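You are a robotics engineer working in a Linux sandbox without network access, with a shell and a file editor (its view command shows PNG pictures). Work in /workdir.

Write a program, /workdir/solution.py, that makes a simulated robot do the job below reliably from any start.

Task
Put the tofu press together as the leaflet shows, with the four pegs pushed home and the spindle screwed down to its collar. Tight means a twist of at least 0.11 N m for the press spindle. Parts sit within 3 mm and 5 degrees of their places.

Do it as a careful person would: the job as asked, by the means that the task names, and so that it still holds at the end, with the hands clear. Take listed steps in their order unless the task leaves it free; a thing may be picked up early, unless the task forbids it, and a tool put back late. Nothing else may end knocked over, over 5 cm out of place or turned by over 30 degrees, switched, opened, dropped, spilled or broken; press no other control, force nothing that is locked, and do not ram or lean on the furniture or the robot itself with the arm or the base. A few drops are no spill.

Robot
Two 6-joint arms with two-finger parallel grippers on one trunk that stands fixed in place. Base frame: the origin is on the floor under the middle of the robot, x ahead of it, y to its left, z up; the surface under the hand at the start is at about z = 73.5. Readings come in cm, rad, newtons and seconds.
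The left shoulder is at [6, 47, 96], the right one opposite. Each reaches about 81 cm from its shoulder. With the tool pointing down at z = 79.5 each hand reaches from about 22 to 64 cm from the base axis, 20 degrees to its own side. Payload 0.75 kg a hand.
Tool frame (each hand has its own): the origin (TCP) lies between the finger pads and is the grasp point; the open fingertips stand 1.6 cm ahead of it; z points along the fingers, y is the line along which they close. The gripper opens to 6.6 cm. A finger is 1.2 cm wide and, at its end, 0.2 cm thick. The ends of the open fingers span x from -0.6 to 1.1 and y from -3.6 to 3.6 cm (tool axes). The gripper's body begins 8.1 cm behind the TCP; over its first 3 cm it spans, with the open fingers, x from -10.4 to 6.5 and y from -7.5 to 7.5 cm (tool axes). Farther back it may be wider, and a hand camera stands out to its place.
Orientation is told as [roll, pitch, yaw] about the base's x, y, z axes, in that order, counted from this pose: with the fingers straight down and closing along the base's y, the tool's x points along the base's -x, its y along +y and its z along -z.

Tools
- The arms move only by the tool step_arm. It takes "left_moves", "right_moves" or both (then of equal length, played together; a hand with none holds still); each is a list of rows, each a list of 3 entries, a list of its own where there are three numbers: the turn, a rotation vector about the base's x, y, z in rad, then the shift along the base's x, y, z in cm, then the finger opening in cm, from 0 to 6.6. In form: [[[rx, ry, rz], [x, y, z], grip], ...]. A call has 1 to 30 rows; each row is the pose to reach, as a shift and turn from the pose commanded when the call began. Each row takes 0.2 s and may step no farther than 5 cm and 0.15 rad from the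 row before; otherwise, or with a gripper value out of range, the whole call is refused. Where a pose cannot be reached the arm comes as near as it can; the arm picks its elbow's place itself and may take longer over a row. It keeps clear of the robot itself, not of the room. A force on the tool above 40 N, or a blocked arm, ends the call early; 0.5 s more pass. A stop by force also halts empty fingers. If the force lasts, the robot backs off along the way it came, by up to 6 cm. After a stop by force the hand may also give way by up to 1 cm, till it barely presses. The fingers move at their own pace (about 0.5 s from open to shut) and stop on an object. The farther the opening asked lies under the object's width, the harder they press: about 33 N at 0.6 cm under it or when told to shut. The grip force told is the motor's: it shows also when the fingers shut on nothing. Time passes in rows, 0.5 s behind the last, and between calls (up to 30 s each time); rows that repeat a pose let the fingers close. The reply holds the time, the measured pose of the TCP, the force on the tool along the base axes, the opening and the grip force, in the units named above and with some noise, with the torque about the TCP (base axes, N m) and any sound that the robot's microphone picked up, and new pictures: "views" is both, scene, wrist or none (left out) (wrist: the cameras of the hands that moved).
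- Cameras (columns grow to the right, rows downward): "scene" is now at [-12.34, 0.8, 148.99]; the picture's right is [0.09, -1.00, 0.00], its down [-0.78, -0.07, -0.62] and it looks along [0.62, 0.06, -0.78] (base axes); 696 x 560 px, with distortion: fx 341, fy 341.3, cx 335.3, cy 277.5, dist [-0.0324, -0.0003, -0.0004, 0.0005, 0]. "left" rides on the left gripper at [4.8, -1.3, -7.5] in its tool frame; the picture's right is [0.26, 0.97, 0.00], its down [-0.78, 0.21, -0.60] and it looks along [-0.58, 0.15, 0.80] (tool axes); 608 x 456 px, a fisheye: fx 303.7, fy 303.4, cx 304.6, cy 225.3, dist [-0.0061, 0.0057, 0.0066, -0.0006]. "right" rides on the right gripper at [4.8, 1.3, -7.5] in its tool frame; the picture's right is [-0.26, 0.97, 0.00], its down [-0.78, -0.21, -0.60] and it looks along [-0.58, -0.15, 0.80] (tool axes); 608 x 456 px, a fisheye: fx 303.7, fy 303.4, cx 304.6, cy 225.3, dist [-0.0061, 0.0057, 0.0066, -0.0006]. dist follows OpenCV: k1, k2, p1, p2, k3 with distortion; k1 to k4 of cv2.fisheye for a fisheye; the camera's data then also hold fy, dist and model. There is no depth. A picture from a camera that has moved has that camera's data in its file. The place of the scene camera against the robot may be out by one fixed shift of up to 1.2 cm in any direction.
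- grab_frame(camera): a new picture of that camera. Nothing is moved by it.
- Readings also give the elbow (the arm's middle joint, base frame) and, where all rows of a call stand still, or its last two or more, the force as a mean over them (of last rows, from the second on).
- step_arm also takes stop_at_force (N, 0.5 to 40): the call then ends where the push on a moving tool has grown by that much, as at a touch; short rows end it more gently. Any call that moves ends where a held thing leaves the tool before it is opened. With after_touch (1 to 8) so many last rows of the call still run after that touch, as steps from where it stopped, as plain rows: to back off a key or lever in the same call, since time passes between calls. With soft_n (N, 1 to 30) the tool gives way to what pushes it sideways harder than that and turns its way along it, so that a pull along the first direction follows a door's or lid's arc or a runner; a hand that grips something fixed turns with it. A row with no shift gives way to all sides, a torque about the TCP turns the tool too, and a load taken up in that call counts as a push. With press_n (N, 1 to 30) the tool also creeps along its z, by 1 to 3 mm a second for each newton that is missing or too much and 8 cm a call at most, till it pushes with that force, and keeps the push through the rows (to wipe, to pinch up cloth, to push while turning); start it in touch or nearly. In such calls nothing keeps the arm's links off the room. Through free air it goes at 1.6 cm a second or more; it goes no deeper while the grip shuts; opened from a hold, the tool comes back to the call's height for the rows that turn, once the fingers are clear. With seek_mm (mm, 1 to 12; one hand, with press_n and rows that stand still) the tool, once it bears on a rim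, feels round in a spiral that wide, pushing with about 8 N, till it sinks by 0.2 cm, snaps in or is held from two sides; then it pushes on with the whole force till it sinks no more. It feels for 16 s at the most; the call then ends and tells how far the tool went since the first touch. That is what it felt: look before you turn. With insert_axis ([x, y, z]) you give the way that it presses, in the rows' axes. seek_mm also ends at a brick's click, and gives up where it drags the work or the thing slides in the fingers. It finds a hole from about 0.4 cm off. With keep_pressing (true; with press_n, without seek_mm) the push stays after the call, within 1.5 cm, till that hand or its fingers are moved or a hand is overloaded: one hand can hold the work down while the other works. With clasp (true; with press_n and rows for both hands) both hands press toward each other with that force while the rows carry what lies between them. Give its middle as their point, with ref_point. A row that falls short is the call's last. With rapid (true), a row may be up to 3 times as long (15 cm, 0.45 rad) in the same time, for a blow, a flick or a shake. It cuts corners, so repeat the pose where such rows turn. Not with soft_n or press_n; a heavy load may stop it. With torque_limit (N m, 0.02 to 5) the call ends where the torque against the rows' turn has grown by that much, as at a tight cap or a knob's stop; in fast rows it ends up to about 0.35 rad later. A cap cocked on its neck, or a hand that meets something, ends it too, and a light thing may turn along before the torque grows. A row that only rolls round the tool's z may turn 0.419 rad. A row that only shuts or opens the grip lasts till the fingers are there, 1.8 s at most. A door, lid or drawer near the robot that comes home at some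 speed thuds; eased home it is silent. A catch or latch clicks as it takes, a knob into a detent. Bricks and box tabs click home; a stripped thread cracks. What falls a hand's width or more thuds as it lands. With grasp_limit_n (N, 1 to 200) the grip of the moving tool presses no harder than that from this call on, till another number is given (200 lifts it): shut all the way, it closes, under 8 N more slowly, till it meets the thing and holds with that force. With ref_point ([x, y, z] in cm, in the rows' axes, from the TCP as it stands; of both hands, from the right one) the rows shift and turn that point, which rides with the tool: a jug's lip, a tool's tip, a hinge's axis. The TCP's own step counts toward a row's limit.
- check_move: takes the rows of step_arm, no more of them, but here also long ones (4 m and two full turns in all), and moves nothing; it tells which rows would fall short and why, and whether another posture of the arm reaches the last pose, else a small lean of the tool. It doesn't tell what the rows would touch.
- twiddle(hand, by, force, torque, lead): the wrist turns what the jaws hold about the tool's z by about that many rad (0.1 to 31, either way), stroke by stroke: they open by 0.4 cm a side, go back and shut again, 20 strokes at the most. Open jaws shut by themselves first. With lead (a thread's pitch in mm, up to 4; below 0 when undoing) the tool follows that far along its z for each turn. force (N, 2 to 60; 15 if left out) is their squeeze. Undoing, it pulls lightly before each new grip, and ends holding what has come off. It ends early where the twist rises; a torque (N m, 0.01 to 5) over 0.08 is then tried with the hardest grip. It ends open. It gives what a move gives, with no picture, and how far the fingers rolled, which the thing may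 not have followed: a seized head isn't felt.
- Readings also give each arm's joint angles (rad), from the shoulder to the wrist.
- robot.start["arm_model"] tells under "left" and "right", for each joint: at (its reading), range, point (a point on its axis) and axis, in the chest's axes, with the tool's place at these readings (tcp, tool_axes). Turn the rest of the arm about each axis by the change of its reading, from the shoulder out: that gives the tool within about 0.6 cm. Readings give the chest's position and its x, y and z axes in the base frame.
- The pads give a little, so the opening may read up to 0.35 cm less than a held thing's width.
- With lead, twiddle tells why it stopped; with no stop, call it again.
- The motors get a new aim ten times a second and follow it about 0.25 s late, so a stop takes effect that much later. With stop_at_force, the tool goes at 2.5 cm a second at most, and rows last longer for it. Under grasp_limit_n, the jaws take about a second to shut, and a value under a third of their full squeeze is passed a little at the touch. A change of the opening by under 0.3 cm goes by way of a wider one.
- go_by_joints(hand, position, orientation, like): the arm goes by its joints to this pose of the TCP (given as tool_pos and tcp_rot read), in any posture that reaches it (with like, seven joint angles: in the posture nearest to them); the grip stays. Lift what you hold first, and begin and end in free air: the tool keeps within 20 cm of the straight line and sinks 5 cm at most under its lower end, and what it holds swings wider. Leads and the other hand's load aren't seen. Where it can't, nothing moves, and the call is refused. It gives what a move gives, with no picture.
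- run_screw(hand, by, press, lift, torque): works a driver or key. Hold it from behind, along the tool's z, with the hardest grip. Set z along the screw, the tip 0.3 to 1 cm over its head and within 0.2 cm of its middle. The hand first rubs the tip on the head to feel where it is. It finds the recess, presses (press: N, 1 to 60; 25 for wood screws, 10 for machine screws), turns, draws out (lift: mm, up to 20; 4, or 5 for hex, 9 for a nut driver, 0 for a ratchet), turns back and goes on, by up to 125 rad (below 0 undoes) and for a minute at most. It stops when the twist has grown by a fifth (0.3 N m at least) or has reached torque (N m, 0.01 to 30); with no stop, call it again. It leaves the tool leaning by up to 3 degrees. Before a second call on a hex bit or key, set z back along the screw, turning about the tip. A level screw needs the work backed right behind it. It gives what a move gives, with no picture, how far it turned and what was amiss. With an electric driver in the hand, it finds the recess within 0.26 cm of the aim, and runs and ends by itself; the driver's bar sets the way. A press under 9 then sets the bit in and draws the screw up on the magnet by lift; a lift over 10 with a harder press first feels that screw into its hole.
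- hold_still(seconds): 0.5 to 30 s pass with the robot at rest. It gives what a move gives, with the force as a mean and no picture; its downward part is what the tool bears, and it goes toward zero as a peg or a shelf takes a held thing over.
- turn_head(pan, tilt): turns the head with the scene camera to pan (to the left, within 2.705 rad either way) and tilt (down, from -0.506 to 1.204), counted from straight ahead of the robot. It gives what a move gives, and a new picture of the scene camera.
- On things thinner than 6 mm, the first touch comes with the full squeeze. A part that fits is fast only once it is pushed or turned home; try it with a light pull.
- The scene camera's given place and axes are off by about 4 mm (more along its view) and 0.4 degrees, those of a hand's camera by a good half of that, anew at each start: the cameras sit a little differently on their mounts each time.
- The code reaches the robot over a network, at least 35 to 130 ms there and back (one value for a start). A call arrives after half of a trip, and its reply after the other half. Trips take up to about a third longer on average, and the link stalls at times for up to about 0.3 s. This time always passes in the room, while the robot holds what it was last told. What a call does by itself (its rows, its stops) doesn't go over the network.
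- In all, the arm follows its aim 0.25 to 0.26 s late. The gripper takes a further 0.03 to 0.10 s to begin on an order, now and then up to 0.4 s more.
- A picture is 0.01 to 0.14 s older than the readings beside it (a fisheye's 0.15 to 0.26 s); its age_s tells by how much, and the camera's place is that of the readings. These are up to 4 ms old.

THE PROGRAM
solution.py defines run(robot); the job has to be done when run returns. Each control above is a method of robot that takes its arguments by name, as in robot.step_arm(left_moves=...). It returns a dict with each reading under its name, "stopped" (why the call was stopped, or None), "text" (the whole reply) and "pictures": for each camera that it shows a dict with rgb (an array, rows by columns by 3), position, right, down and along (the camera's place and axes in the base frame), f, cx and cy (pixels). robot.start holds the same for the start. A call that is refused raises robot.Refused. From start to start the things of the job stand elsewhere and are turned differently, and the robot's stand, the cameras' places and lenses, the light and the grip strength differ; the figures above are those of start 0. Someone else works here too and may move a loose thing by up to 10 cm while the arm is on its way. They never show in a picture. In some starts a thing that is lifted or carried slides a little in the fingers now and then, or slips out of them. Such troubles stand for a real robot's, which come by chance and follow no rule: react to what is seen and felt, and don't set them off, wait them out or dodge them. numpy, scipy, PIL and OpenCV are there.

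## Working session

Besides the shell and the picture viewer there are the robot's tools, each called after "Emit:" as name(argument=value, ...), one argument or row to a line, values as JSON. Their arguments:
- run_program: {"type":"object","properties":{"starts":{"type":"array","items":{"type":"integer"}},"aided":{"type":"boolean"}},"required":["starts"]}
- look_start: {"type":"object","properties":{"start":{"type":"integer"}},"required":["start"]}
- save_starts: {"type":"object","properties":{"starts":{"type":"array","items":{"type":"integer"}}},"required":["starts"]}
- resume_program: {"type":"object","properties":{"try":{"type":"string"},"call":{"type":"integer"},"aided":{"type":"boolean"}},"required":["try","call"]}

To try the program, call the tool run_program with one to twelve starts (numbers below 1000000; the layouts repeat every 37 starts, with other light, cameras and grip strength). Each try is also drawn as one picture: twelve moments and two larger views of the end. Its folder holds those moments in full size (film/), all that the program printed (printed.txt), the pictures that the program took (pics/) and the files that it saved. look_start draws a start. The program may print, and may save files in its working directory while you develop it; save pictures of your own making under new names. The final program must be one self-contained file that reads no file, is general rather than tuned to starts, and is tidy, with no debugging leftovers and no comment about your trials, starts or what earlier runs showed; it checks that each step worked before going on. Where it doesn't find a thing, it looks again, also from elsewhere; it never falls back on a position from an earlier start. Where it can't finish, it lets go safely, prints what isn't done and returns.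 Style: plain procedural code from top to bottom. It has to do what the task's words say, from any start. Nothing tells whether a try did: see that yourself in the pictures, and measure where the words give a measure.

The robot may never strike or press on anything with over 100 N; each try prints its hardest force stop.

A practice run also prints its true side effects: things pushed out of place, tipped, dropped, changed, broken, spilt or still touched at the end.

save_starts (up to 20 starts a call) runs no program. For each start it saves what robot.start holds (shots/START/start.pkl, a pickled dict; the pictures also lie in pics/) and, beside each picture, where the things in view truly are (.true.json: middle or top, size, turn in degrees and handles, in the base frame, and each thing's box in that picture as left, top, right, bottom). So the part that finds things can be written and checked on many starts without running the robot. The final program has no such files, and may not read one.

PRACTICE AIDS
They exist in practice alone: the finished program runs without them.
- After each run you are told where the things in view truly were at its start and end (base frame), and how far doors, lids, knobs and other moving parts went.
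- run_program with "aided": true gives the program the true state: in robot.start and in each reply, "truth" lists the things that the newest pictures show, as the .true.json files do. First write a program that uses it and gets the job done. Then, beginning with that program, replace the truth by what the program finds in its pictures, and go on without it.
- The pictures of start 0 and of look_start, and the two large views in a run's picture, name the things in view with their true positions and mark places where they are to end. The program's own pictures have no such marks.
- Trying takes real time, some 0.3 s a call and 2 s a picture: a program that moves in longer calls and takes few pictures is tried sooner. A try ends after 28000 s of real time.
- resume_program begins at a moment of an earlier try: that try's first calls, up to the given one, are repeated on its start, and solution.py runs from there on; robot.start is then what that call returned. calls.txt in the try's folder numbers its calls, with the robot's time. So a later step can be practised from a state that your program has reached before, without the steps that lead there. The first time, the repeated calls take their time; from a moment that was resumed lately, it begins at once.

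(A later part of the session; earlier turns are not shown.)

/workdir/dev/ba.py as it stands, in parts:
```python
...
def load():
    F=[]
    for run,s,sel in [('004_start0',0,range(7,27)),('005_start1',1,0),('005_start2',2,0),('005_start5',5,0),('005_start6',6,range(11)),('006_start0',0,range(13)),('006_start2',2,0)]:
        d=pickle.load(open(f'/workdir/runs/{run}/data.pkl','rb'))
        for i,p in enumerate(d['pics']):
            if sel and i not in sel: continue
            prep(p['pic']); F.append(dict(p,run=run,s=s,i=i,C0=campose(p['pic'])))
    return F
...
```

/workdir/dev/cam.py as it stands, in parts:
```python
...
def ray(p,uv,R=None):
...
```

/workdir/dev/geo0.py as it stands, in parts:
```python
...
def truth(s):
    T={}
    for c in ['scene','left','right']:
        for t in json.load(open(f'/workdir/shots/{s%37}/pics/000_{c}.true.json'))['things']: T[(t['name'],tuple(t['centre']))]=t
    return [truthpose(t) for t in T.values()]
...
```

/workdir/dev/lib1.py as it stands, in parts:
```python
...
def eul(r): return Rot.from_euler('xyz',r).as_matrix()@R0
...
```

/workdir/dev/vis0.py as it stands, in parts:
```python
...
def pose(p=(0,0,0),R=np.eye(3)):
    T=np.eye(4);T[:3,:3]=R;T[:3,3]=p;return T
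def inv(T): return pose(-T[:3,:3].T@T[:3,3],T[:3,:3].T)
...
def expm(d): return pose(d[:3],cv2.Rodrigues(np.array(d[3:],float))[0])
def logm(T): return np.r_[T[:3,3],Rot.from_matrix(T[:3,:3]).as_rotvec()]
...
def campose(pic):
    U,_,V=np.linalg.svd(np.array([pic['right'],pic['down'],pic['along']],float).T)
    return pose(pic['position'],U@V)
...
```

```bash
cd /workdir; cat dev/cam.py dev/vis0.py dev/geo0.py
```

```text
import numpy as np, cv2
def camR(p): return np.array([p['right'],p['down'],p['along']],float)
def proj(p,X,R=None,C=None):
    R=camR(p) if R is None else R; C=np.array(p['position']) if C is None else C
    Y=(np.asarray(X,float)-C)@R.T; d=p['dist']
    if p['model']=='fisheye':
        r=np.hypot(Y[...,0],Y[...,1])+1e-12; t=np.arctan2(r,Y[...,2]); t2=t*t
        s=t*(1+t2*(d[0]+t2*(d[1]+t2*(d[2]+t2*d[3]))))/r
        x,y=Y[...,0]*s,Y[...,1]*s
    else:
        a,b=Y[...,0]/Y[...,2],Y[...,1]/Y[...,2]; r2=a*a+b*b; k=1+r2*(d[0]+r2*(d[1]+r2*d[4]))
        x=a*k+2*d[2]*a*b+d[3]*(r2+2*a*a); y=b*k+d[2]*(r2+2*b*b)+2*d[3]*a*b
    return np.stack([p['cx']+p['f']*x,p['cy']+p['fy']*y],-1)
def ray(p,uv,R=None):
    R=camR(p) if R is None else R
    uv=np.asarray(uv,float); x=(uv[...,0]-p['cx'])/p['f']; y=(uv[...,1]-p['cy'])/p['fy']; d=p['dist']
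    if p['model']=='fisheye':
        td=np.hypot(x,y)+1e-12; t=td.copy()
        for _ in range(8):
            t2=t*t; t=td/(1+t2*(d[0]+t2*(d[1]+t2*(d[2]+t2*d[3]))))
        v=np.stack([np.sin(t)*x/td,np.sin(t)*y/td,np.cos(t)],-1)
    else:
        a,b=x,y
        for _ in range(8):
            r2=a*a+b*b; k=1+r2*(d[0]+r2*(d[1]+r2*d[4]))
            a,b=(x-2*d[2]*a*b-d[3]*(r2+2*a*a))/k,(y-d[2]*(r2+2*b*b)-2*d[3]*a*b)/k
        v=np.stack([a,b,np.ones_like(a)],-1); v/=np.linalg.norm(v,axis=-1,keepdims=True)
    return v@R
def tri(obs):
    A=np.zeros((3,3));b=np.zeros(3)
    for p,uv in obs:
        d=ray(p,uv);M=np.eye(3)-np.outer(d,d);A+=M;b+=M@np.array(p['position'])
    return np.linalg.solve(A,b)
import numpy as np, cv2
from scipy.spatial.transform import Rotation as Rot
from cam import proj as _proj
MAT,PALE,RED,DARK,WHITE,BLACK=1,2,3,4,5,6
def Rz(a): c,s=np.cos(a),np.sin(a); return np.array([[c,-s,0],[s,c,0],[0,0,1.]])
def Ry(a): c,s=np.cos(a),np.sin(a); return np.array([[c,0,s],[0,1.,0],[-s,0,c]])
def Rx(a): c,s=np.cos(a),np.sin(a); return np.array([[1.,0,0],[0,c,-s],[0,s,c]])
def pose(p=(0,0,0),R=np.eye(3)):
    T=np.eye(4);T[:3,:3]=R;T[:3,3]=p;return T
def inv(T): return pose(-T[:3,:3].T@T[:3,3],T[:3,:3].T)
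def at(T,X): return np.asarray(X,float)@T[:3,:3].T+T[:3,3]
def expm(d): return pose(d[:3],cv2.Rodrigues(np.array(d[3:],float))[0])
def logm(T): return np.r_[T[:3,3],Rot.from_matrix(T[:3,:3]).as_rotvec()]
def box(x,y,z0,z1,sx,sy,mat,turn=0.): return (pose((x,y,(z0+z1)/2),Rz(turn)),np.array([sx/2,sy/2,(z1-z0)/2]),False,mat)
def post(x,y,z0,z1,r,mat): return (pose((x,y,(z0+z1)/2)),np.array([r,r,(z1-z0)/2]),True,mat)
def ring(c,r,R=np.eye(3)):
    n=max(8,int(r*22)); a=np.arange(n)*2*np.pi/n; z=0*a
    return np.c_[np.cos(a),np.sin(a),z]*r@R.T+c,np.c_[-np.sin(a),np.cos(a),z]@R.T
def inside(solids,X):
    m=np.zeros(len(X),int)
    for T,h,rnd,mat in solids:
        u=np.abs(at(inv(T),X))/h
        m[(u.max(1)<=1)&((not rnd)|(np.hypot(u[:,0],u[:,1])<=1))]=mat
    return m
def shape(solids,rings=(),step=.35):
    P,D=[r[0] for r in rings],[r[1] for r in rings]
    for T,h,rnd,mat in solids:
        E=[]
        if rnd:
            for s in(-1,1):
                p,d=ring((0,0,s*h[2]),h[0]); E.append((p,d,p*[1,1,0]/h[0],p*[0,0,1]/h[2]))
        else:
            I=np.eye(3)
            for k in range(3):
                i,j=(k+1)%3,(k+2)%3; n=int(np.clip(2*h[k]/step,1,30)); u=((np.arange(n)+.5)/n*2-1)[:,None]*h[k]
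                for a in(-1,1):
                    for b in(-1,1): E.append((u*I[k]+a*h[i]*I[i]+b*h[j]*I[j],0*u+I[k],0*u+a*I[i],0*u+b*I[j]))
        p,d,a,b=(np.vstack(e) for e in zip(*E))
        m=np.array([inside(solids,at(T,p+.01*(u*a+v*b))) for u,v in((1,1),(1,-1),(-1,1))])
        k=(m!=mat).all(0)
        P.append(at(T,p[k]));D.append(d[k]@T[:3,:3].T)
    return dict(solids=solids,P=np.vstack(P),D=np.vstack(D),T=np.array([s[0] for s in solids]),h=np.array([s[1] for s in solids]),
                rnd=np.array([s[2] for s in solids]),mat=np.array([s[3] for s in solids]))
I3=np.eye(3);Z3=np.zeros(3)
def pix(pic,Y): return _proj(pic,Y,I3,Z3)
def gather(items):
    """items: (shape, pose in camera frame)"""
    return (np.concatenate([T@s['T'] for s,T in items]),np.concatenate([s['h'] for s,T in items]),np.concatenate([s['rnd'] for s,T in items]),
            np.concatenate([s['mat'] for s,T in items]),np.concatenate([np.full(len(s['h']),i) for i,(s,T) in enumerate(items)]))
def cast(G,V,shrink=0.):
    T,h,rnd,mat,own=G; h=np.maximum(h-shrink,.01); c=T[:,:3,3]; d2=(c*c).sum(1); r2=(h*h).sum(1)
    i,j=np.nonzero(V@c.T>np.where(d2>r2,np.sqrt(np.abs(d2-r2)),-1e9))
    A=T[:,:3,:3]/h[:,None,:]; o=-np.einsum('mi,mij->mj',c,A)[j]; v=np.einsum('ni,nij->nj',V[i],A[j])+1e-12
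    a,b=(-1-o)/v,(1-o)/v; lo,hi=np.minimum(a,b),np.maximum(a,b)
    k=rnd[j]; ok,vk=o[k,:2],v[k,:2]; q=(vk*vk).sum(1); m=-(ok*vk).sum(1)/q; s=m*m-((ok*ok).sum(1)-1)/q; s=np.sign(s)*np.sqrt(np.abs(s))
    lo[k,:2]=(m-s)[:,None];hi[k,:2]=(m+s)[:,None]
    t=lo.max(1); k=np.nonzero((t<hi.min(1))&(t>0))[0]; k=k[np.argsort(-t[k])]
    dep=np.full(len(V),1e3); face=np.full(len(V),-3)
    dep[i[k]]=t[k]; face[i[k]]=j[k]*3+lo[k].argmax(1)
    return dep,face
def unit(v): return v/(np.linalg.norm(v,axis=-1,keepdims=True)+1e-12)
def outline(s,T):
    P,D=[at(T,s['P'])],[s['D']@T[:3,:3].T]
    for S,h in zip(T@s['T'][s['rnd']],s['h'][s['rnd']]):
        e=-S[:3,3]@S[:3,:3]; r=np.hypot(e[0],e[1]); n=max(1,int(h[2]/.15)); z=((np.arange(n)+.5)/n*2-1)*h[2]
        for a in np.arctan2(e[1],e[0])+np.array([-1,1])*np.arccos(min(1,h[0]/r)):
            P.append(at(S,np.c_[0*z+h[0]*np.cos(a),0*z+h[0]*np.sin(a),z]));D.append(np.tile(S[:3,2],(n,1)))
    return np.vstack(P),np.vstack(D)
def prep(pic):
    a=pic['rgb'].astype(np.float32)
    pic['lin']=cv2.GaussianBlur((a/255)**2.2,(0,0),.6); pic['a']=pic['lin']**(1/2.2)*255
    b=cv2.GaussianBlur(a,(0,0),1.2)
    mx=b.max(2);sat=mx-b.min(2)
    m=((mx<75)&(sat<9+.12*mx)).astype(np.uint8)
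    m=cv2.morphologyEx(m,cv2.MORPH_OPEN,np.ones((9,9)))
    pic['blk']=cv2.dilate(m,np.ones((11,11)))>0
def samples(pic,items,use=None):
    G=gather(items); L=[(i,)+outline(s,T) for i,(s,T) in enumerate(items) if use is None or use[i]]
    own=np.concatenate([np.full(len(l[1]),l[0]) for l in L]); idx=np.concatenate([np.arange(len(l[1])) for l in L]); P=np.vstack([l[1] for l in L]); D=np.vstack([l[2] for l in L])
    uv=pix(pic,P); H,W=pic['rgb'].shape[:2]; dist=np.linalg.norm(P,axis=1)
    k=np.nonzero((uv[:,0]>4)&(uv[:,0]<W-5)&(uv[:,1]>4)&(uv[:,1]<H-5)&(P[:,2]>.53*dist))[0]
    k=k[~pic['blk'][uv[k,1].astype(int),uv[k,0].astype(int)]]
    k=k[cast(G,P[k]/dist[k,None],.01)[0]>dist[k]-.005]
    P,D,uv,own,dist,idx=P[k],D[k],uv[k],own[k],dist[k],idx[k]
    V=P/dist[:,None]; N=unit(np.cross(V,D))
    t=pix(pic,P+.01*D)-uv; ln=np.linalg.norm(t,axis=1)*100; t=unit(t); n=np.c_[-t[:,1],t[:,0]]
    g=((pix(pic,P+.01*N)-uv)*n).sum(1)*100; n*=np.sign(g)[:,None]; g=np.abs(g)
    face=np.array([cast(G,unit(P+N*(s/g)[:,None]))[1] for s in(-2.6,-.3,.3,2.6)])
    mat=np.r_[G[3],0][face//3]
    clean=(face[0]==face[1])&(face[2]==face[3])
    return dict(P=P,uv=uv,n=n,t=t,N=N*g[:,None],own=own,mat=mat,face=face,clean=clean,ln=ln,idx=idx)
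CH=np.array([[0,0],[-.6,-.27],[.5,.17],[.7,.38],[.55,.36],[0,0],[0,0]])
def candidates(pic,S,L,K=4):
    s=np.arange(-L-3,L+3.01,.5,dtype=np.float32); pr=0
    for o in(-1.2,0,1.2):
        q=((S['uv']+o*S['t'])[:,None]+s[None,:,None]*S['n'][:,None]).astype(np.float32)
        pr=pr+cv2.remap(pic['lin'],q[...,0],q[...,1],cv2.INTER_LINEAR,borderMode=cv2.BORDER_REPLICATE)/3
    g=np.sqrt(((pr[:,5:-3]-pr[:,3:-5])**2).sum(2)); pr=pr**(1/2.2)*255; g2=np.sqrt(((pr[:,5:-3]-pr[:,3:-5])**2).sum(2)); lg=np.log(pr+6); ch=lg[...,:1]-lg[...,[2,1]]
    dc=ch[:,8:]-ch[:,:-8]; s=s[4:-4]
    e=CH[S['mat'][3]]-CH[S['mat'][0]]; e[(S['mat'][3]==0)|(S['mat'][0]==0)]=0; e2=(e*e).sum(1)
    agree=np.where(e2[:,None]>.05,np.clip((dc*e[:,None]).sum(2)/(e2[:,None]+1e-6)*2.5,.05,1),.6)
    st=g2/(pr[:,4:-4].mean(2)+25); st=st*st/(st*st+.08**2)*agree
    pk=(g[:,1:-1]>g[:,:-2])&(g[:,1:-1]>=g[:,2:])
    sc=np.where(pk,st[:,1:-1],0); j=np.argsort(-sc,axis=1)[:,:K]; i=np.arange(len(g))[:,None]
    a,b,c=g[i,j],g[i,j+1],g[i,j+2]
    lum=pr.mean(2); S['pol']=(lum[i,j+9]-lum[i,j+1])/(lum[i,j+9]+lum[i,j+1]+1)
    return s[j+1]+.25*np.clip((a-c)/(a-2*b+c-1e-9),-1,1),sc[i,j]
def soft(pos,st,cur,sig):
    r=st*np.exp(-.5*((pos-cur[:,None])/sig)**2); w=r.sum(1)
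    return (r*pos).sum(1)/(w+1e-9),w/(w+.15),w
def campose(pic):
    U,_,V=np.linalg.svd(np.array([pic['right'],pic['down'],pic['along']],float).T)
    return pose(pic['position'],U@V)
def draw(pic,S,k=2,res=None):
    im=cv2.resize(pic['rgb'][:,:,::-1],None,fx=k,fy=k,interpolation=cv2.INTER_CUBIC)
    for i,(u,c) in enumerate(zip(S['uv'],S['clean'])):
        cv2.circle(im,tuple(np.round(((u+.5)*k-.5)*16).astype(int)),10,(0,255,0) if c else (0,255,255),-1,cv2.LINE_AA,4)
    return im
from vis0 import *
G0=dict(pt=1.6,sx=11.8,sw=4.4,sd=3.4,iw=3.2,idp=2.2,ry=5.1,rg=.85,rw=.4,rh=.5,rl=9.,tx=8.9,tw=.4,tl=1.6,th=.5,dx=2.9,dy=2.2,dr=.4,dh=1.,
 uw=1.8,us=13.2,uh=16.3,ul=2.,ur=.5,bx=11.8,bw=2.,bd=2.2,br=.95,lt=1.,lw=6.,ld=2.6,lr=.7,sy=2.2,sr=.5,hx=1.3,hy1=1.,hy2=3.,hr=.2,
 nx=6.55,nw=1.3,nd=3.,mx=5.05,mw=1.3,md=3.,ph=2.2,pr=.45,kp=1.2,kr=.6,kc=.25,
 z1=3.,z2=4.6,z3=6.,z4=8.2,r1=.65,r2=.85,r3=1.3,af=3.8,st=1.1)
PM=(-1,1)
def build(kind,g):
    g=type('g',(),g)
    if kind=='bed':
        s=[box(0,0,0,g.pt,28,16,PALE)];r=[]
        for a in PM:
            for b in PM:
                s+=[box(a*g.sx+b*(g.sw+g.iw)/4,0,g.pt,5.6,(g.sw-g.iw)/2,g.sd,RED),box(a*g.sx,b*(g.sd+g.idp)/4,g.pt,5.6,g.iw,(g.sd-g.idp)/2,RED),
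                    box(0,a*(g.ry+b*g.rg),g.pt,g.pt+g.rh,g.rl,g.rw,RED),box(a*g.tx,b*g.ry,g.pt,g.pt+g.th,g.tw,g.tl,RED),post(a*g.dx,b*g.dy,g.pt,g.pt+g.dh,g.dr,RED)]
                r.append(ring((a*g.sx,b*g.sd/2,g.pt+g.ul),g.ur,Rx(np.pi/2)))
        return shape(s,r)
    if kind=='upright': return shape([box(0,0,0,g.us,3,2,RED),box(0,0,g.us,17.6,g.uw,2,RED)],[ring((0,b,z),g.ur,Rx(np.pi/2)) for b in PM for z in(g.ul,g.uh)])
    if kind=='beam':
        s=[box(0,0,0,2.2,2*g.bx-g.bw,3.6,RED)]
        for a in PM:
            e=14-g.bx-g.bw/2
            s+=[box(a*(14-e/2),0,0,2.2,e,3.6,RED)]+[box(a*g.bx,b*(3.6+g.bd)/4,0,2.2,g.bw,(3.6-g.bd)/2,RED) for b in PM]
        return shape(s,[ring((0,0,z),g.br) for z in(0,2.2)])
    if kind=='lid': return shape([box(0,0,0,g.lt,11.6,8.6,PALE),box(0,0,g.lt,5.2,g.lw,g.ld,RED)],[ring((0,0,5.2),g.lr)])
    if kind=='slat': return shape([box(0,0,0,1.6,4.6,7.8,PALE)],[ring((0,b*g.sy,1.6),g.sr) for b in PM]+[ring((a*g.hx,b*y,1.6),g.hr) for a in PM for b in PM for y in(g.hy1,g.hy2)])
    if kind=='long':
        e=8.6-g.nx-g.nw/2
        return shape([box(0,0,0,6-g.nd,17.2,g.st,PALE),box(0,0,6-g.nd,6,2*g.nx-g.nw,g.st,PALE)]+[box(a*(8.6-e/2),0,6-g.nd,6,e,g.st,PALE) for a in PM])
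    if kind=='short':
        e=7.1-g.mx-g.mw/2
        return shape([box(0,0,g.md,6,14.2,g.st,PALE),box(0,0,0,g.md,2*g.mx-g.mw,g.st,PALE)]+[box(a*(7.1-e/2),0,0,g.md,e,g.st,PALE) for a in PM])
    if kind=='peg': return shape([post(0,0,.5,6.8-g.ph,g.pr,DARK),post(0,0,0,.5,.32,DARK),post(0,0,6.8-g.ph,6.8,.8,DARK)])
    if kind=='block': return shape([post(0,0,0,g.kp,g.kr,RED),post(0,0,g.kp,4-g.kc,1.8,RED),post(0,0,4-g.kc,4,1.8-g.kc,RED)])
    if kind=='spindle': return shape([post(0,0,0,g.z1,g.r1,RED),post(0,0,g.z1,g.z2,g.r2,RED),post(0,0,g.z2,g.z3,g.r3,RED)]+[box(0,0,g.z3,g.z4,g.af/3**.5,g.af,RED,k*np.pi/3) for k in range(3)])
KIND={'press bed':'bed','long mould side':'long','short mould side':'short','drain slat':'slat','press upright':'upright','locking peg':'peg','press lid':'lid','round pressure block':'block','press beam':'beam'}
def truthpose(t):
    k=KIND[t['name']]; T=pose(t['centre'],Rz(np.radians(t['yaw'])))
    if k=='peg': return k,T@pose(R=Rx(np.pi/2))@pose((0,0,-3.4))
    return k,T@pose((0,0,-t['size'][2]/2))
import json
def truth(s):
    T={}
    for c in ['scene','left','right']:
        for t in json.load(open(f'/workdir/shots/{s%37}/pics/000_{c}.true.json'))['things']: T[(t['name'],tuple(t['centre']))]=t
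    return [truthpose(t) for t in T.values()]
def fitcam(pic,C,objs,wide=True):
    C0=C.copy()
    if wide:
        lg=np.log(pic['a']+6); wood=np.tanh((lg[...,0]-lg[...,2])*5); wood[pic['blk']]=0; wood=cv2.GaussianBlur(wood,(0,0),2)
        S=samples(pic,[(s,inv(C)@T) for s,T in objs]); sg=(S['mat'][3]>1)*1.-(S['mat'][0]>1); k=np.nonzero(sg)[0][::2]
        a=S['P'][k]+S['N'][k]*(4*sg[k]/(S['N'][k]**2).sum(1))[:,None]; b=2*S['P'][k]-a
        r=np.arange(-.12,.121,.015); rv=np.stack(np.meshgrid(r,r,r[::2]),-1).reshape(-1,3); R=Rot.from_rotvec(rv).as_matrix()
        piv=np.array([0,-.6,9.]); sc=0
        for X,w in((a,1),(b,-1)):
            uv=pix(pic,(X-piv)@R+piv).astype(np.float32); sc=sc+w*cv2.remap(wood,uv[...,0],uv[...,1],cv2.INTER_LINEAR).sum(1)
        C=C@pose(piv)@pose(R=R[sc.argmax()])@pose(-piv)
    for L in ((14,10,7,4,3) if wide else (4,3)):
        S=samples(pic,[(s,inv(C)@T) for s,T in objs]); pos,st=candidates(pic,S,L)
        J=-np.c_[S['N'],np.cross(S['P'],S['N'])]; d=np.zeros(6); Pi=np.diag([1,1,1,100,100,100.]); e=logm(inv(C)@C0)
        for sig in np.geomspace(L/2,max(.6,L/6),8):
            y,w,_=soft(pos,st,J@d,sig); w=w*np.where(S['clean'],1,.3 if L>4 else .02)*np.minimum(1,S['ln']*.35/4)
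            d=np.linalg.solve((J.T*w)@J/sig**2+Pi,(J.T*w)@y/sig**2+Pi@e)
        C=C@expm(d)
    return C,S,y-J@d,w
```

View /workdir/start0/pics/000_scene.png

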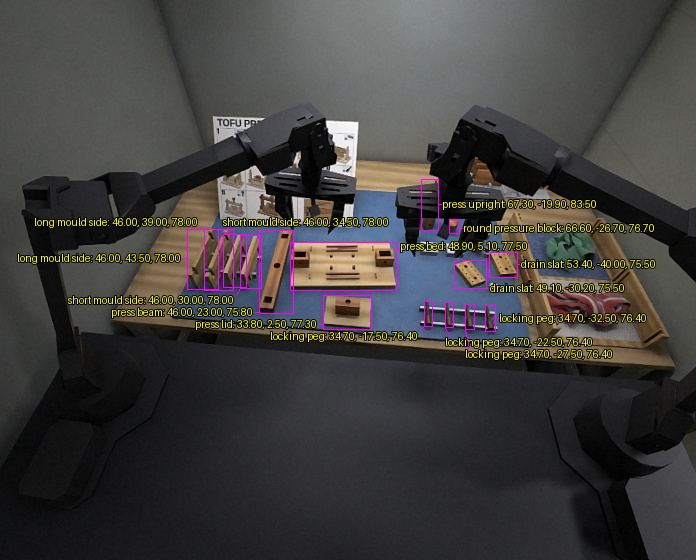

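```bash
cd /workdir/dev; cat lay.py; cat furn.py; python lay.py; python - <<'E'
import pickle,numpy as np,cv2
ims=[]
for r in ['005_start1','005_start2','005_start5','006_start3']:
    d=pickle.load(open(f'../runs/{r}/data.pkl','rb'))
    print(r,len(d['pics']),[p['cam'][0] for p in d['pics']])
    ims.append(d['pics'][0]['pic']['rgb'][:,:,::-1])
cv2.imwrite('b.png',np.vstack([np.hstack(ims[:2]),np.hstack(ims[2:])]))
print(pickle.load(open('ba2.pkl','rb'))[0] if isinstance(pickle.load(open('ba2.pkl','rb')),(list,tuple)) else type(pickle.load(open('ba2.pkl','rb'))))
E
```

```text
import json,pickle,collections,cv2,numpy as np
tiles=[]
names=collections.Counter()
for s in range(37):
    T={}
    for c in ['scene','left','right']:
        for t in json.load(open(f'shots/{s}/pics/000_{c}.true.json'))['things']:
            T[(t['name'],tuple(t.get('centre',t.get('top'))))]=t
    im=np.full((190,330,3),255,np.uint8)
    f=lambda x,y:(int(165-y*3),int(190-(x-20)*3))
    for k,t in T.items():
        names[(k[0],tuple(t['size']),t['tilt'],tuple(t['foot_top_z']))]+=1
        c=t['centre'];a=np.radians(t['yaw']);sx,sy=t['size'][:2]
        P=[f(c[0]+u*sx/2*np.cos(a)-v*sy/2*np.sin(a),c[1]+u*sx/2*np.sin(a)+v*sy/2*np.cos(a)) for u,v in((1,1),(1,-1),(-1,-1),(-1,1))]
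        col={'press upright':(0,0,255),'round pressure block':(0,160,0),'press spindle':(255,0,255)}.get(k[0],(0,0,0))
        cv2.polylines(im,[np.array(P)],True,col,1 if col==(0,0,0) else 2)
    cv2.putText(im,str(s),(3,15),0,.5,(255,0,0));cv2.rectangle(im,(0,0),(329,189),(128,128,128));cv2.circle(im,f(48,0),2,(255,0,0),-1)
    tiles.append(im)
tiles+= [tiles[0]*0]*3
cv2.imwrite('dev/a.png',np.vstack([np.hstack(tiles[i:i+5]) for i in range(0,40,5)]))
for k,v in names.items():print(k,v)
from grip import *
ims=[];offs=[]
for s in range(37):
    st=pickle.load(open(f'../shots/{s}/start.pkl','rb'));pic=st['pictures']['scene'];prep(pic);tr=truth(s)
    C=fitcam(pic,campose(pic),[(SH[k],T) for k,T in tr]+[(mat,np.eye(4))])[0]
    o=np.mean([T[:2,3] for k,T in tr if k=='long'],0)-[46,41.25];offs.append(o.round(1).tolist())
    ims.append(rect(pic,C,pose((56+o[0],2.5+o[1],74.7)),(1,0),-85,65,-35,45,2,.9,500))
print(offs)
ims+=[np.median(ims,0).astype(np.uint8)]*5
cv2.imwrite('a.png',np.vstack([np.hstack(ims[i:i+6]) for i in range(0,42,6)]))
g_=lambda a:(255*(a/255.)**.5).astype(np.uint8)
for c in('left',):
    m=np.median([pickle.load(open(f'../shots/{s}/start.pkl','rb'))['pictures'][c]['rgb'][:,:,::-1] for s in range(37)],0)
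cv2.imwrite('b.png',g_(np.vstack([np.hstack([d[i]['pic']['rgb'][100:,:,::-1] for i in (10,11,12)]),np.hstack([d[13]['pic']['rgb'][100:,:,::-1],d[16]['pic']['rgb'][100:,:,::-1],m[100:]])])))
print([d[i]['last'][d[i]['cam']+'_grip_width'] for i in range(10,18)])
005_start1 15 ['s', 'l', 'l', 'l', 'l', 'l', 'l', 'l', 'l', 'l', 'l', 'l', 'l', 'l', 'l']
005_start2 15 ['s', 'l', 'l', 'l', 'l', 'l', 'l', 'l', 'l', 'l', 'l', 'l', 'l', 'l', 'l']
005_start5 15 ['s', 'l', 'l', 'l', 'l', 'l', 'l', 'l', 'l', 'l', 'l', 'l', 'l', 'l', 'l']
006_start3 18 ['s', 'l', 'r', 's', 'l', 'r', 'l', 'r', 'l', 'r', 'l', 'l', 'l', 'l', 'r', 'r', 'r', 'r']
{'pt': np.float64(1.9756685646172438), 'sx': np.float64(11.57523665083497), 'sw': np.float64(4.6680109015948705), 'sd': np.float64(3.6873425701615394), 'iw': np.float64(3.1457522088647374), 'idp': np.float64(2.1258903816065775), 'ry': np.float64(5.092829984486041), 'rg': np.float64(0.8229625205340062), 'rw': np.float64(0.3362436871986523), 'rh': np.float64(0.6618933738586301), 'rl': np.float64(8.992392669031371), 'tx': np.float64(8.93903073091947), 'tw': np.float64(0.34558991439094955), 'tl': np.float64(1.557501318792116), 'th': np.float64(0.6910670565698168), 'dx': np.float64(3.1243857216495914), 'dy': np.float64(2.2167425565769925), 'dr': np.float64(0.39092351488485033), 'dh': np.float64(1.0449799757490905), 'uw': np.float64(1.7706859758988254), 'us': np.float64(12.975966423694706), 'uh': np.float64(16.70816252403161), 'ul': np.float64(2.054013130468774), 'ur': np.float64(0.449807849309208), 'bx': np.float64(11.534909273908088), 'bw': np.float64(1.957309221767383), 'bd': np.float64(2.131810532683793), 'br': np.float64(0.972919058536603), 'lt': np.float64(1.1148549489009023), 'lw': np.float64(6.002958819230141), 'ld': np.float64(2.791439897616387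), 'lr': np.float64(0.671659912301064), 'sy': np.float64(2.1989938545566936), 'sr': np.float64(0.45596967063206323), 'hx': np.float64(1.3976591475010631), 'hy1': np.float64(1.498476502457963), 'hy2': np.float64(2.998286030799813), 'hr': np.float64(0.18299276182622498), 'nx': np.float64(6.535269769421233), 'nw': np.float64(1.2138260994521102), 'nd': np.float64(3.0258988423663795), 'mx': np.float64(5.069743836734083), 'mw': np.float64(1.2288627397753562), 'md': np.float64(3.0540483512402448), 'ph': np.float64(2.2053154091378353), 'pr': np.float64(0.4033317424944788), 'kp': np.float64(1.0021968610878411), 'kr': np.float64(0.5753850172155387), 'kc': np.float64(0.31032219292930713), 'z1': np.float64(2.8506403296640954), 'z2': np.float64(4.400279649572133), 'z3': np.float64(5.937111315913593), 'z4': np.float64(8.486366967710362), 'r1': np.float64(0.7423246517934963), 'r2': np.float64(0.8277040098273186), 'r3': np.float64(0.8792956038311301), 'af': np.float64(3.82335903426482), 'st': np.float64(1.0850745518181626)}Traceback (most recent call last):
  File "/workdir/dev/lay.py", line 7, in <module>
    for t in json.load(open(f'shots/{s}/pics/000_{c}.true.json'))['things']:
                       ~~~~^^^^^^^^^^^^^^^^^^^^^^^^^^^^^^^^^^^^^
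FileNotFoundError: [Errno 2] No such file or directory: 'shots/0/pics/000_scene.true.json'
```

View /workdir/dev/a.png

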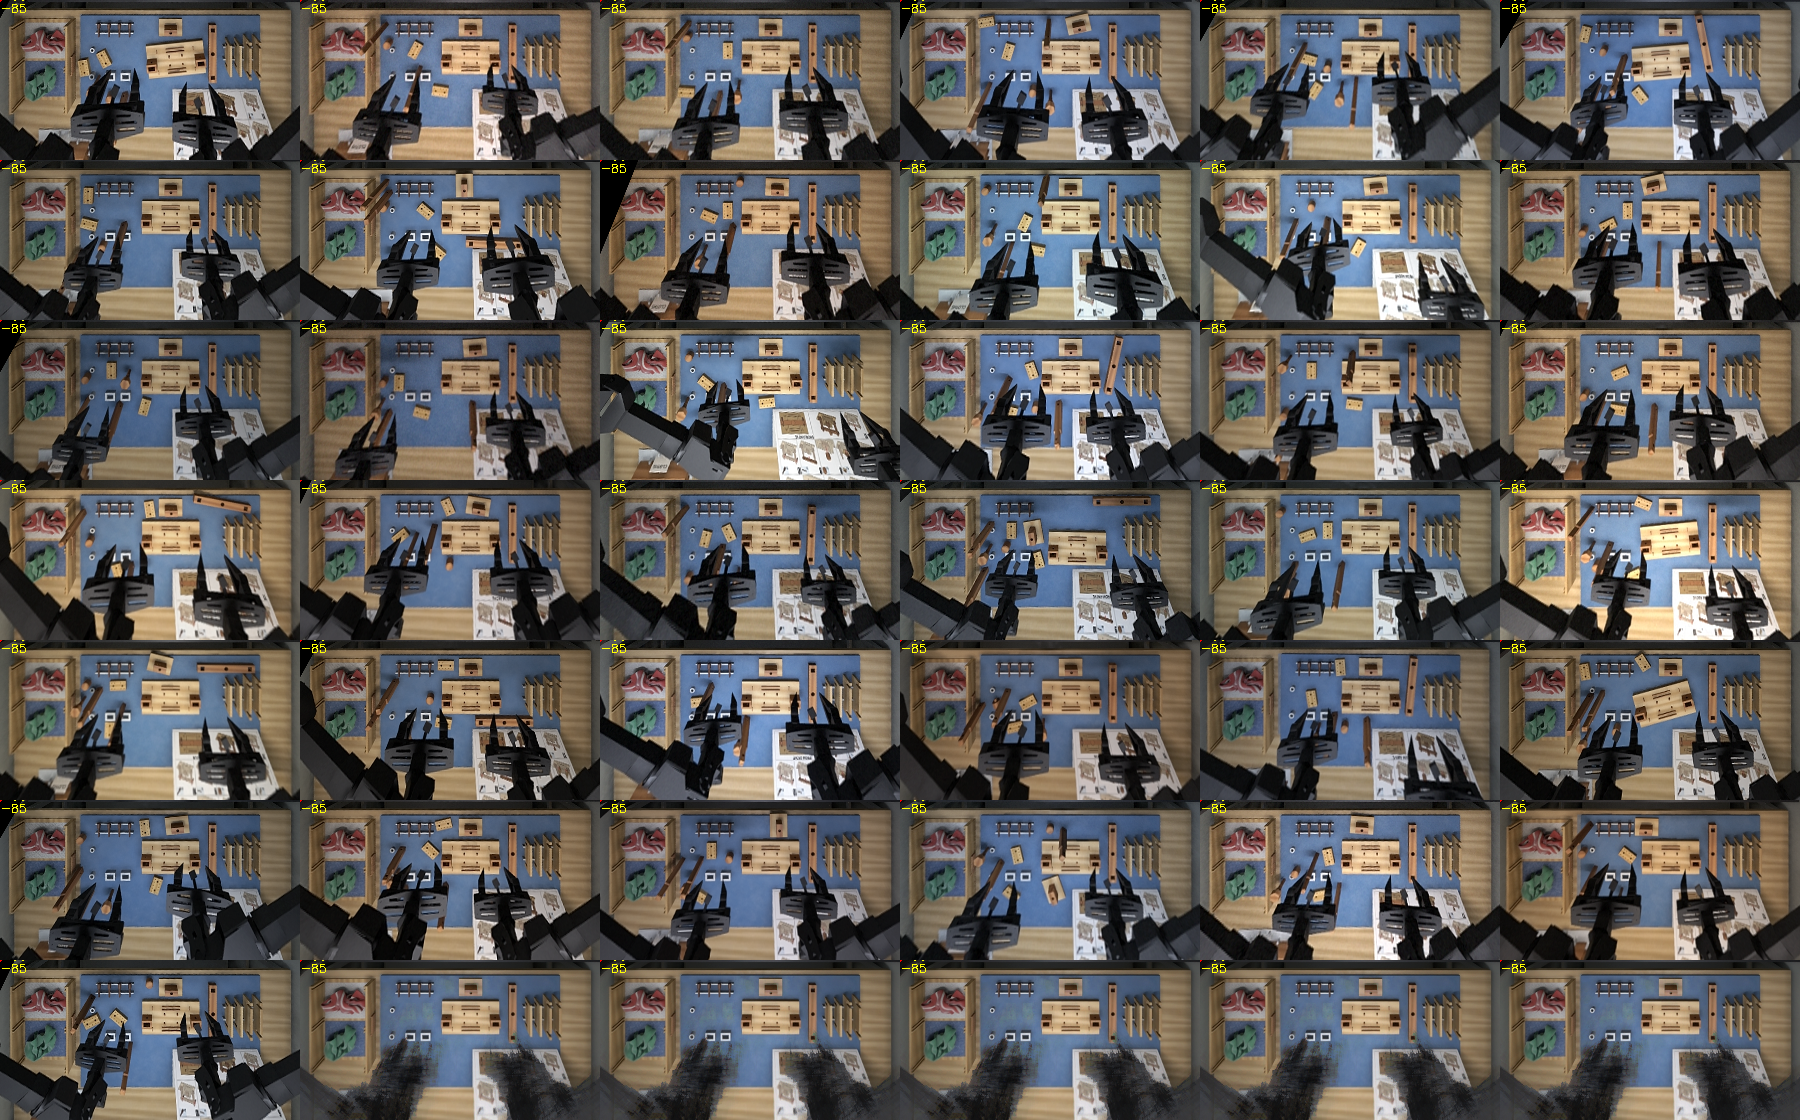

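View /workdir/dev/b.png

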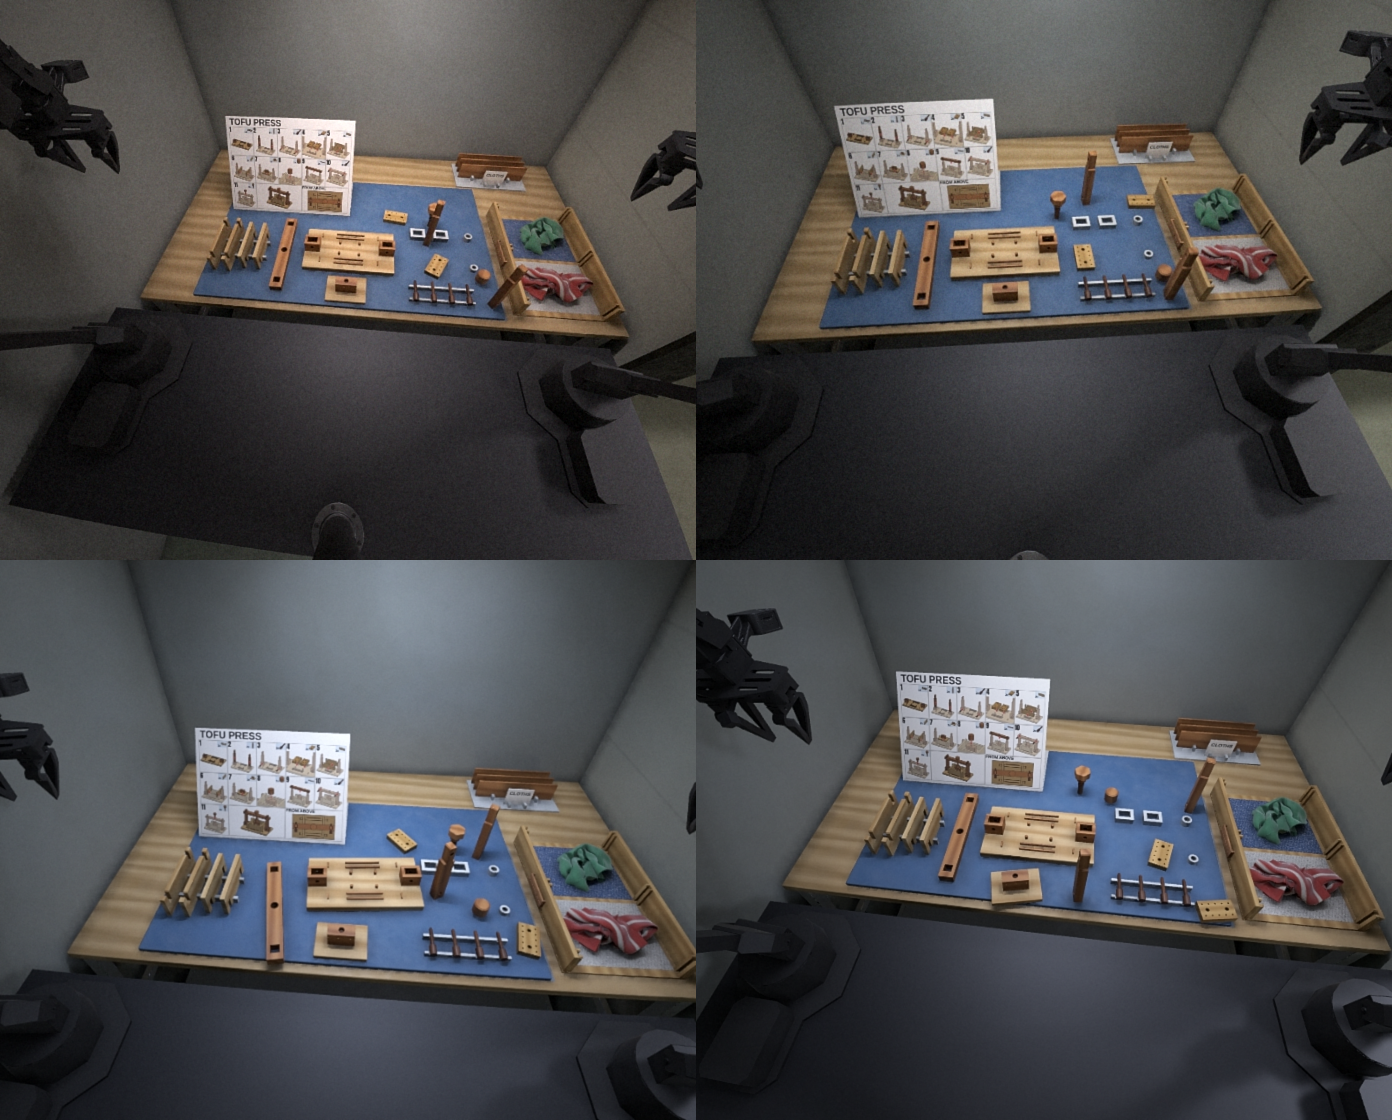

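```bash
cd /workdir/dev; cat grip.py | head -20; python - <<'E'
import pickle,numpy as np,cv2,json
from geo0 import *
d=pickle.load(open('../runs/006_start3/data.pkl','rb'))['pics']
g=lambda a:(255*(a/255.)**.55).astype(np.uint8)
ims=[cv2.resize(g(d[i]['pic']['rgb'][100:400,130:480,::-1]),None,fx=2,fy=2,interpolation=cv2.INTER_CUBIC) for i in (10,12)]
cv2.imwrite('b.png',np.hstack(ims))
print({k:v for k,v in d[10]['pic'].items() if k!='rgb'})
print({k:v for k,v in d[10]['last'].items() if k.startswith('left')})
o=[]
for s in range(37):
    for k,T in truth(s):
        if k=='bed': o.append((s,*T[:2,3].round(0).astype(int).tolist(),round(np.degrees(np.arctan2(T[1,0],T[0,0])))))
print(o)
E
```

```text
from ba import *
from lib1 import eul
from cam import ray
g,OB,Cs,_=pickle.load(open('ba2.pkl','rb'))
SH={k:build(k,g) for k in KINDS}
d=pickle.load(open('../runs/006_start3/data.pkl','rb'))['pics']
objs=[(SH[k],T) for k,T in truth(3)]+[(mat,np.eye(4))]
def cam(i):
    p=d[i];prep(p['pic']);C0=campose(p['pic']);C,S,r,w=fitcam(p['pic'],C0,objs,p['cam']!='scene');h=p['cam'];print(i,h,w.sum(),logm(inv(C0)@C).round(3))
    if h=='scene':return C,None
    return C,C@inv(C0)@pose(p['last'][h+'_tool_pos'],eul(p['last'][h+'_tcp_rot']))
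def rect(pic,C,T,ax,u0,u1,v0,v1,k,gam=.5,grid=2):
    u,v=np.meshgrid(np.arange(u0,u1,1/k),np.arange(v0,v1,1/k));X=np.zeros(u.shape+(3,));X[...,ax[0]]=u;X[...,ax[1]]=v
    uv=pix(pic,at(inv(C)@T,X)).astype(np.float32);im=cv2.remap((255*(pic['rgb'][:,:,::-1]/255)**gam).astype(np.uint8),uv[...,0],uv[...,1],cv2.INTER_CUBIC)
    for a in range(u0,u1,grid):
        cv2.putText(im,str(a),((a-u0)*k,12),0,.4,(0,255,255))
        for b in range(v0,v1,grid):
            cv2.circle(im,((a-u0)*k,(b-v0)*k),1,(0,0,255),-1);cv2.putText(im,str(b),(0,(b-v0)*k),0,.4,(0,255,255))
    return im
if __name__=='__main__':
{'position': array([ 46.5 ,  22.18, 107.32]), 'right': array([ 0.2644,  0.941 , -0.2112]), 'down': array([0.0321, 0.2104, 0.9771]), 'along': array([ 0.9639, -0.2651,  0.0254]), 'f': 303.7, 'cx': 304.6, 'cy': 225.3, 'fy': 303.4, 'dist': array([-0.0061,  0.0057,  0.0066, -0.0006]), 'model': 'fisheye', 'age_s': 0.238}
{'left_tool_pos': [55.1, 19.68, 107.04], 'left_tcp_rot': [-0.004, -0.972, -0.421], 'left_force': [11.0, -6.8, 1.3], 'left_mean force': [10.71, -6.0, 1.92], 'left_ft_torque': [0.13, 0.17, -0.02], 'left_grip_width': 6.6, 'left_gripper_force': 0.2, 'left_joint angles': [0.543, 0.154, 0.0, 1.634, -0.255, 0.398, 0.304], 'left_elbow': [15.0, 41.6, 124.69], "left joints allow a turn about the tool's z of": [3.316, -2.618]}
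[(0, 49, 5, -84), (1, 48, 2, -90), (2, 48, 2, -90), (3, 48, 8, -90), (4, 58, 2, -90), (5, 51, -2, 95), (6, 48, 2, -90), (7, 48, 2, -90), (8, 48, 2, -90), (9, 48, 2, -90), (10, 48, 12, -90), (11, 48, 3, -90), (12, 48, 2, -90), (13, 48, 2, -90), (14, 48, 12, -90), (15, 48, 2, -90), (16, 48, 2, -90), (17, 48, 2, -90), (18, 53, 8, -90), (19, 53, 2, -90), (20, 48, 2, -90), (21, 53, 6, 89), (22, 48, 2, -90), (23, 50, 2, -84), (24, 48, 2, -90), (25, 48, 8, -90), (26, 53, 2, -90), (27, 48, 8, -90), (28, 48, 3, -90), (29, 51, -1, -74), (30, 48, 2, -90), (31, 48, 2, -90), (32, 48, 2, -90), (33, 48, 2, -90), (34, 48, 2, -90), (35, 48, 4, -90), (36, 53, 8, -90)]
```

View /workdir/dev/b.png

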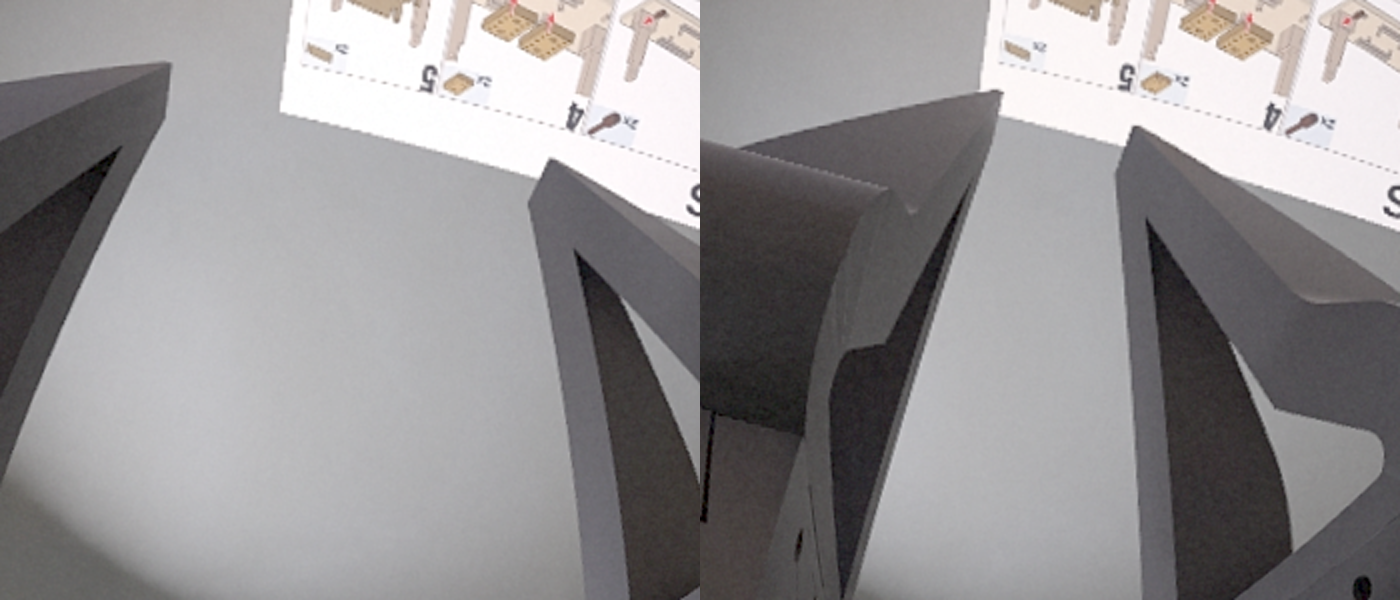

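```bash
cd /workdir/dev; cat > fing.py <<'E'
import pickle,numpy as np,cv2,json
from geo0 import *
from cam import ray
from lib1 import eul
d=pickle.load(open('../runs/006_start3/data.pkl','rb'))['pics']
Ms={'left':[],'right':[]}
for s in range(37):
    st=pickle.load(open(f'../shots/{s}/start.pkl','rb'))
    for h in Ms: Ms[h].append(logm(inv(pose(st[h+'_tool_pos'],eul(st[h+'_tcp_rot'])))@campose(st['pictures'][h])))
for h in Ms: print(h,np.mean(Ms[h],0).round(4),np.std(Ms[h],0).round(4))
M=expm(np.mean(Ms['left'],0))
def hit(i,u,v,y):
    r=M[:3,:3]@ray(d[i]['pic'],[130+(u%700+.5)/2-.5,100+(v+.5)/2-.5],np.eye(3)); return (M[:3,3]+r*(y-M[1,3])/r[1]).round(2)
for u,v in((170,63),(165,118),(0,487),(0,140)): print(hit(10,u,v,-3.3))
for u,v in((551,159),(529,203),(584,599),(699,280)): print(hit(10,u,v,3.3))
for u,v in((1134,127),(1116,175),(1142,599),(1305,300)): print(hit(12,u,v,1.1))
print([d[i]['last']['left_grip_width'] for i in(10,11,12,13)])
E
python fing.py; sed -n 20,30p grip.py; python - <<'E'
import pickle,numpy as np,cv2
d=pickle.load(open('/workdir/runs/006_start3/data.pkl','rb'))['pics']
g=lambda a:(255*(a/255.)**.55).astype(np.uint8)
ims=[g(d[i]['pic']['rgb'][:,:,::-1]) for i in (4,5,6,7,8,9)]
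cv2.imwrite('/workdir/dev/b.png',np.vstack([np.hstack(ims[:3]),np.hstack(ims[3:])]))
E
```

```text
left [ 4.7666 -1.262  -7.5072 -0.5438 -0.4185  1.264 ] [0.0218 0.0251 0.0163 0.0012 0.0011 0.001 ]
right [ 4.7806  1.2733 -7.5394 -0.4482 -0.5823  1.7587] [0.0552 0.0568 0.0175 0.0012 0.0012 0.001 ]
[ 1.06 -3.3   1.74]
[-0.04 -3.3   1.91]
[-0.66 -3.3  -4.96]
[ 2.51 -3.3  -3.92]
[1.12 3.3  1.48]
[0.16 3.3  1.51]
[-1.34  3.3  -5.09]
[ 2.16  3.3  -3.07]
[1.15 1.1  1.36]
[0.21 1.1  1.38]
[-0.63  1.1  -5.36]
[ 2.7   1.1  -4.57]
[6.6, 4.4, 2.2, 0.0]
if __name__=='__main__':
    a=rect(d[4]['pic'],cam(4)[0],cam(5)[1],(0,2),-14,10,-20,4,28)
    b=rect(d[1]['pic'],cam(1)[0],cam(2)[1],(1,2),-10,10,-20,4,28)
    c=rect(d[8]['pic'],cam(8)[0],cam(9)[1],(0,2),-14,8,-20,4,28)
    cv2.imwrite('a.png',np.hstack([a,b,c]))
    cv2.imwrite('b.png',rect(d[0]['pic'],cam(0)[0],pose((0,0,74.7)),(1,0),-75,75,15,100,10,.9,5))
```

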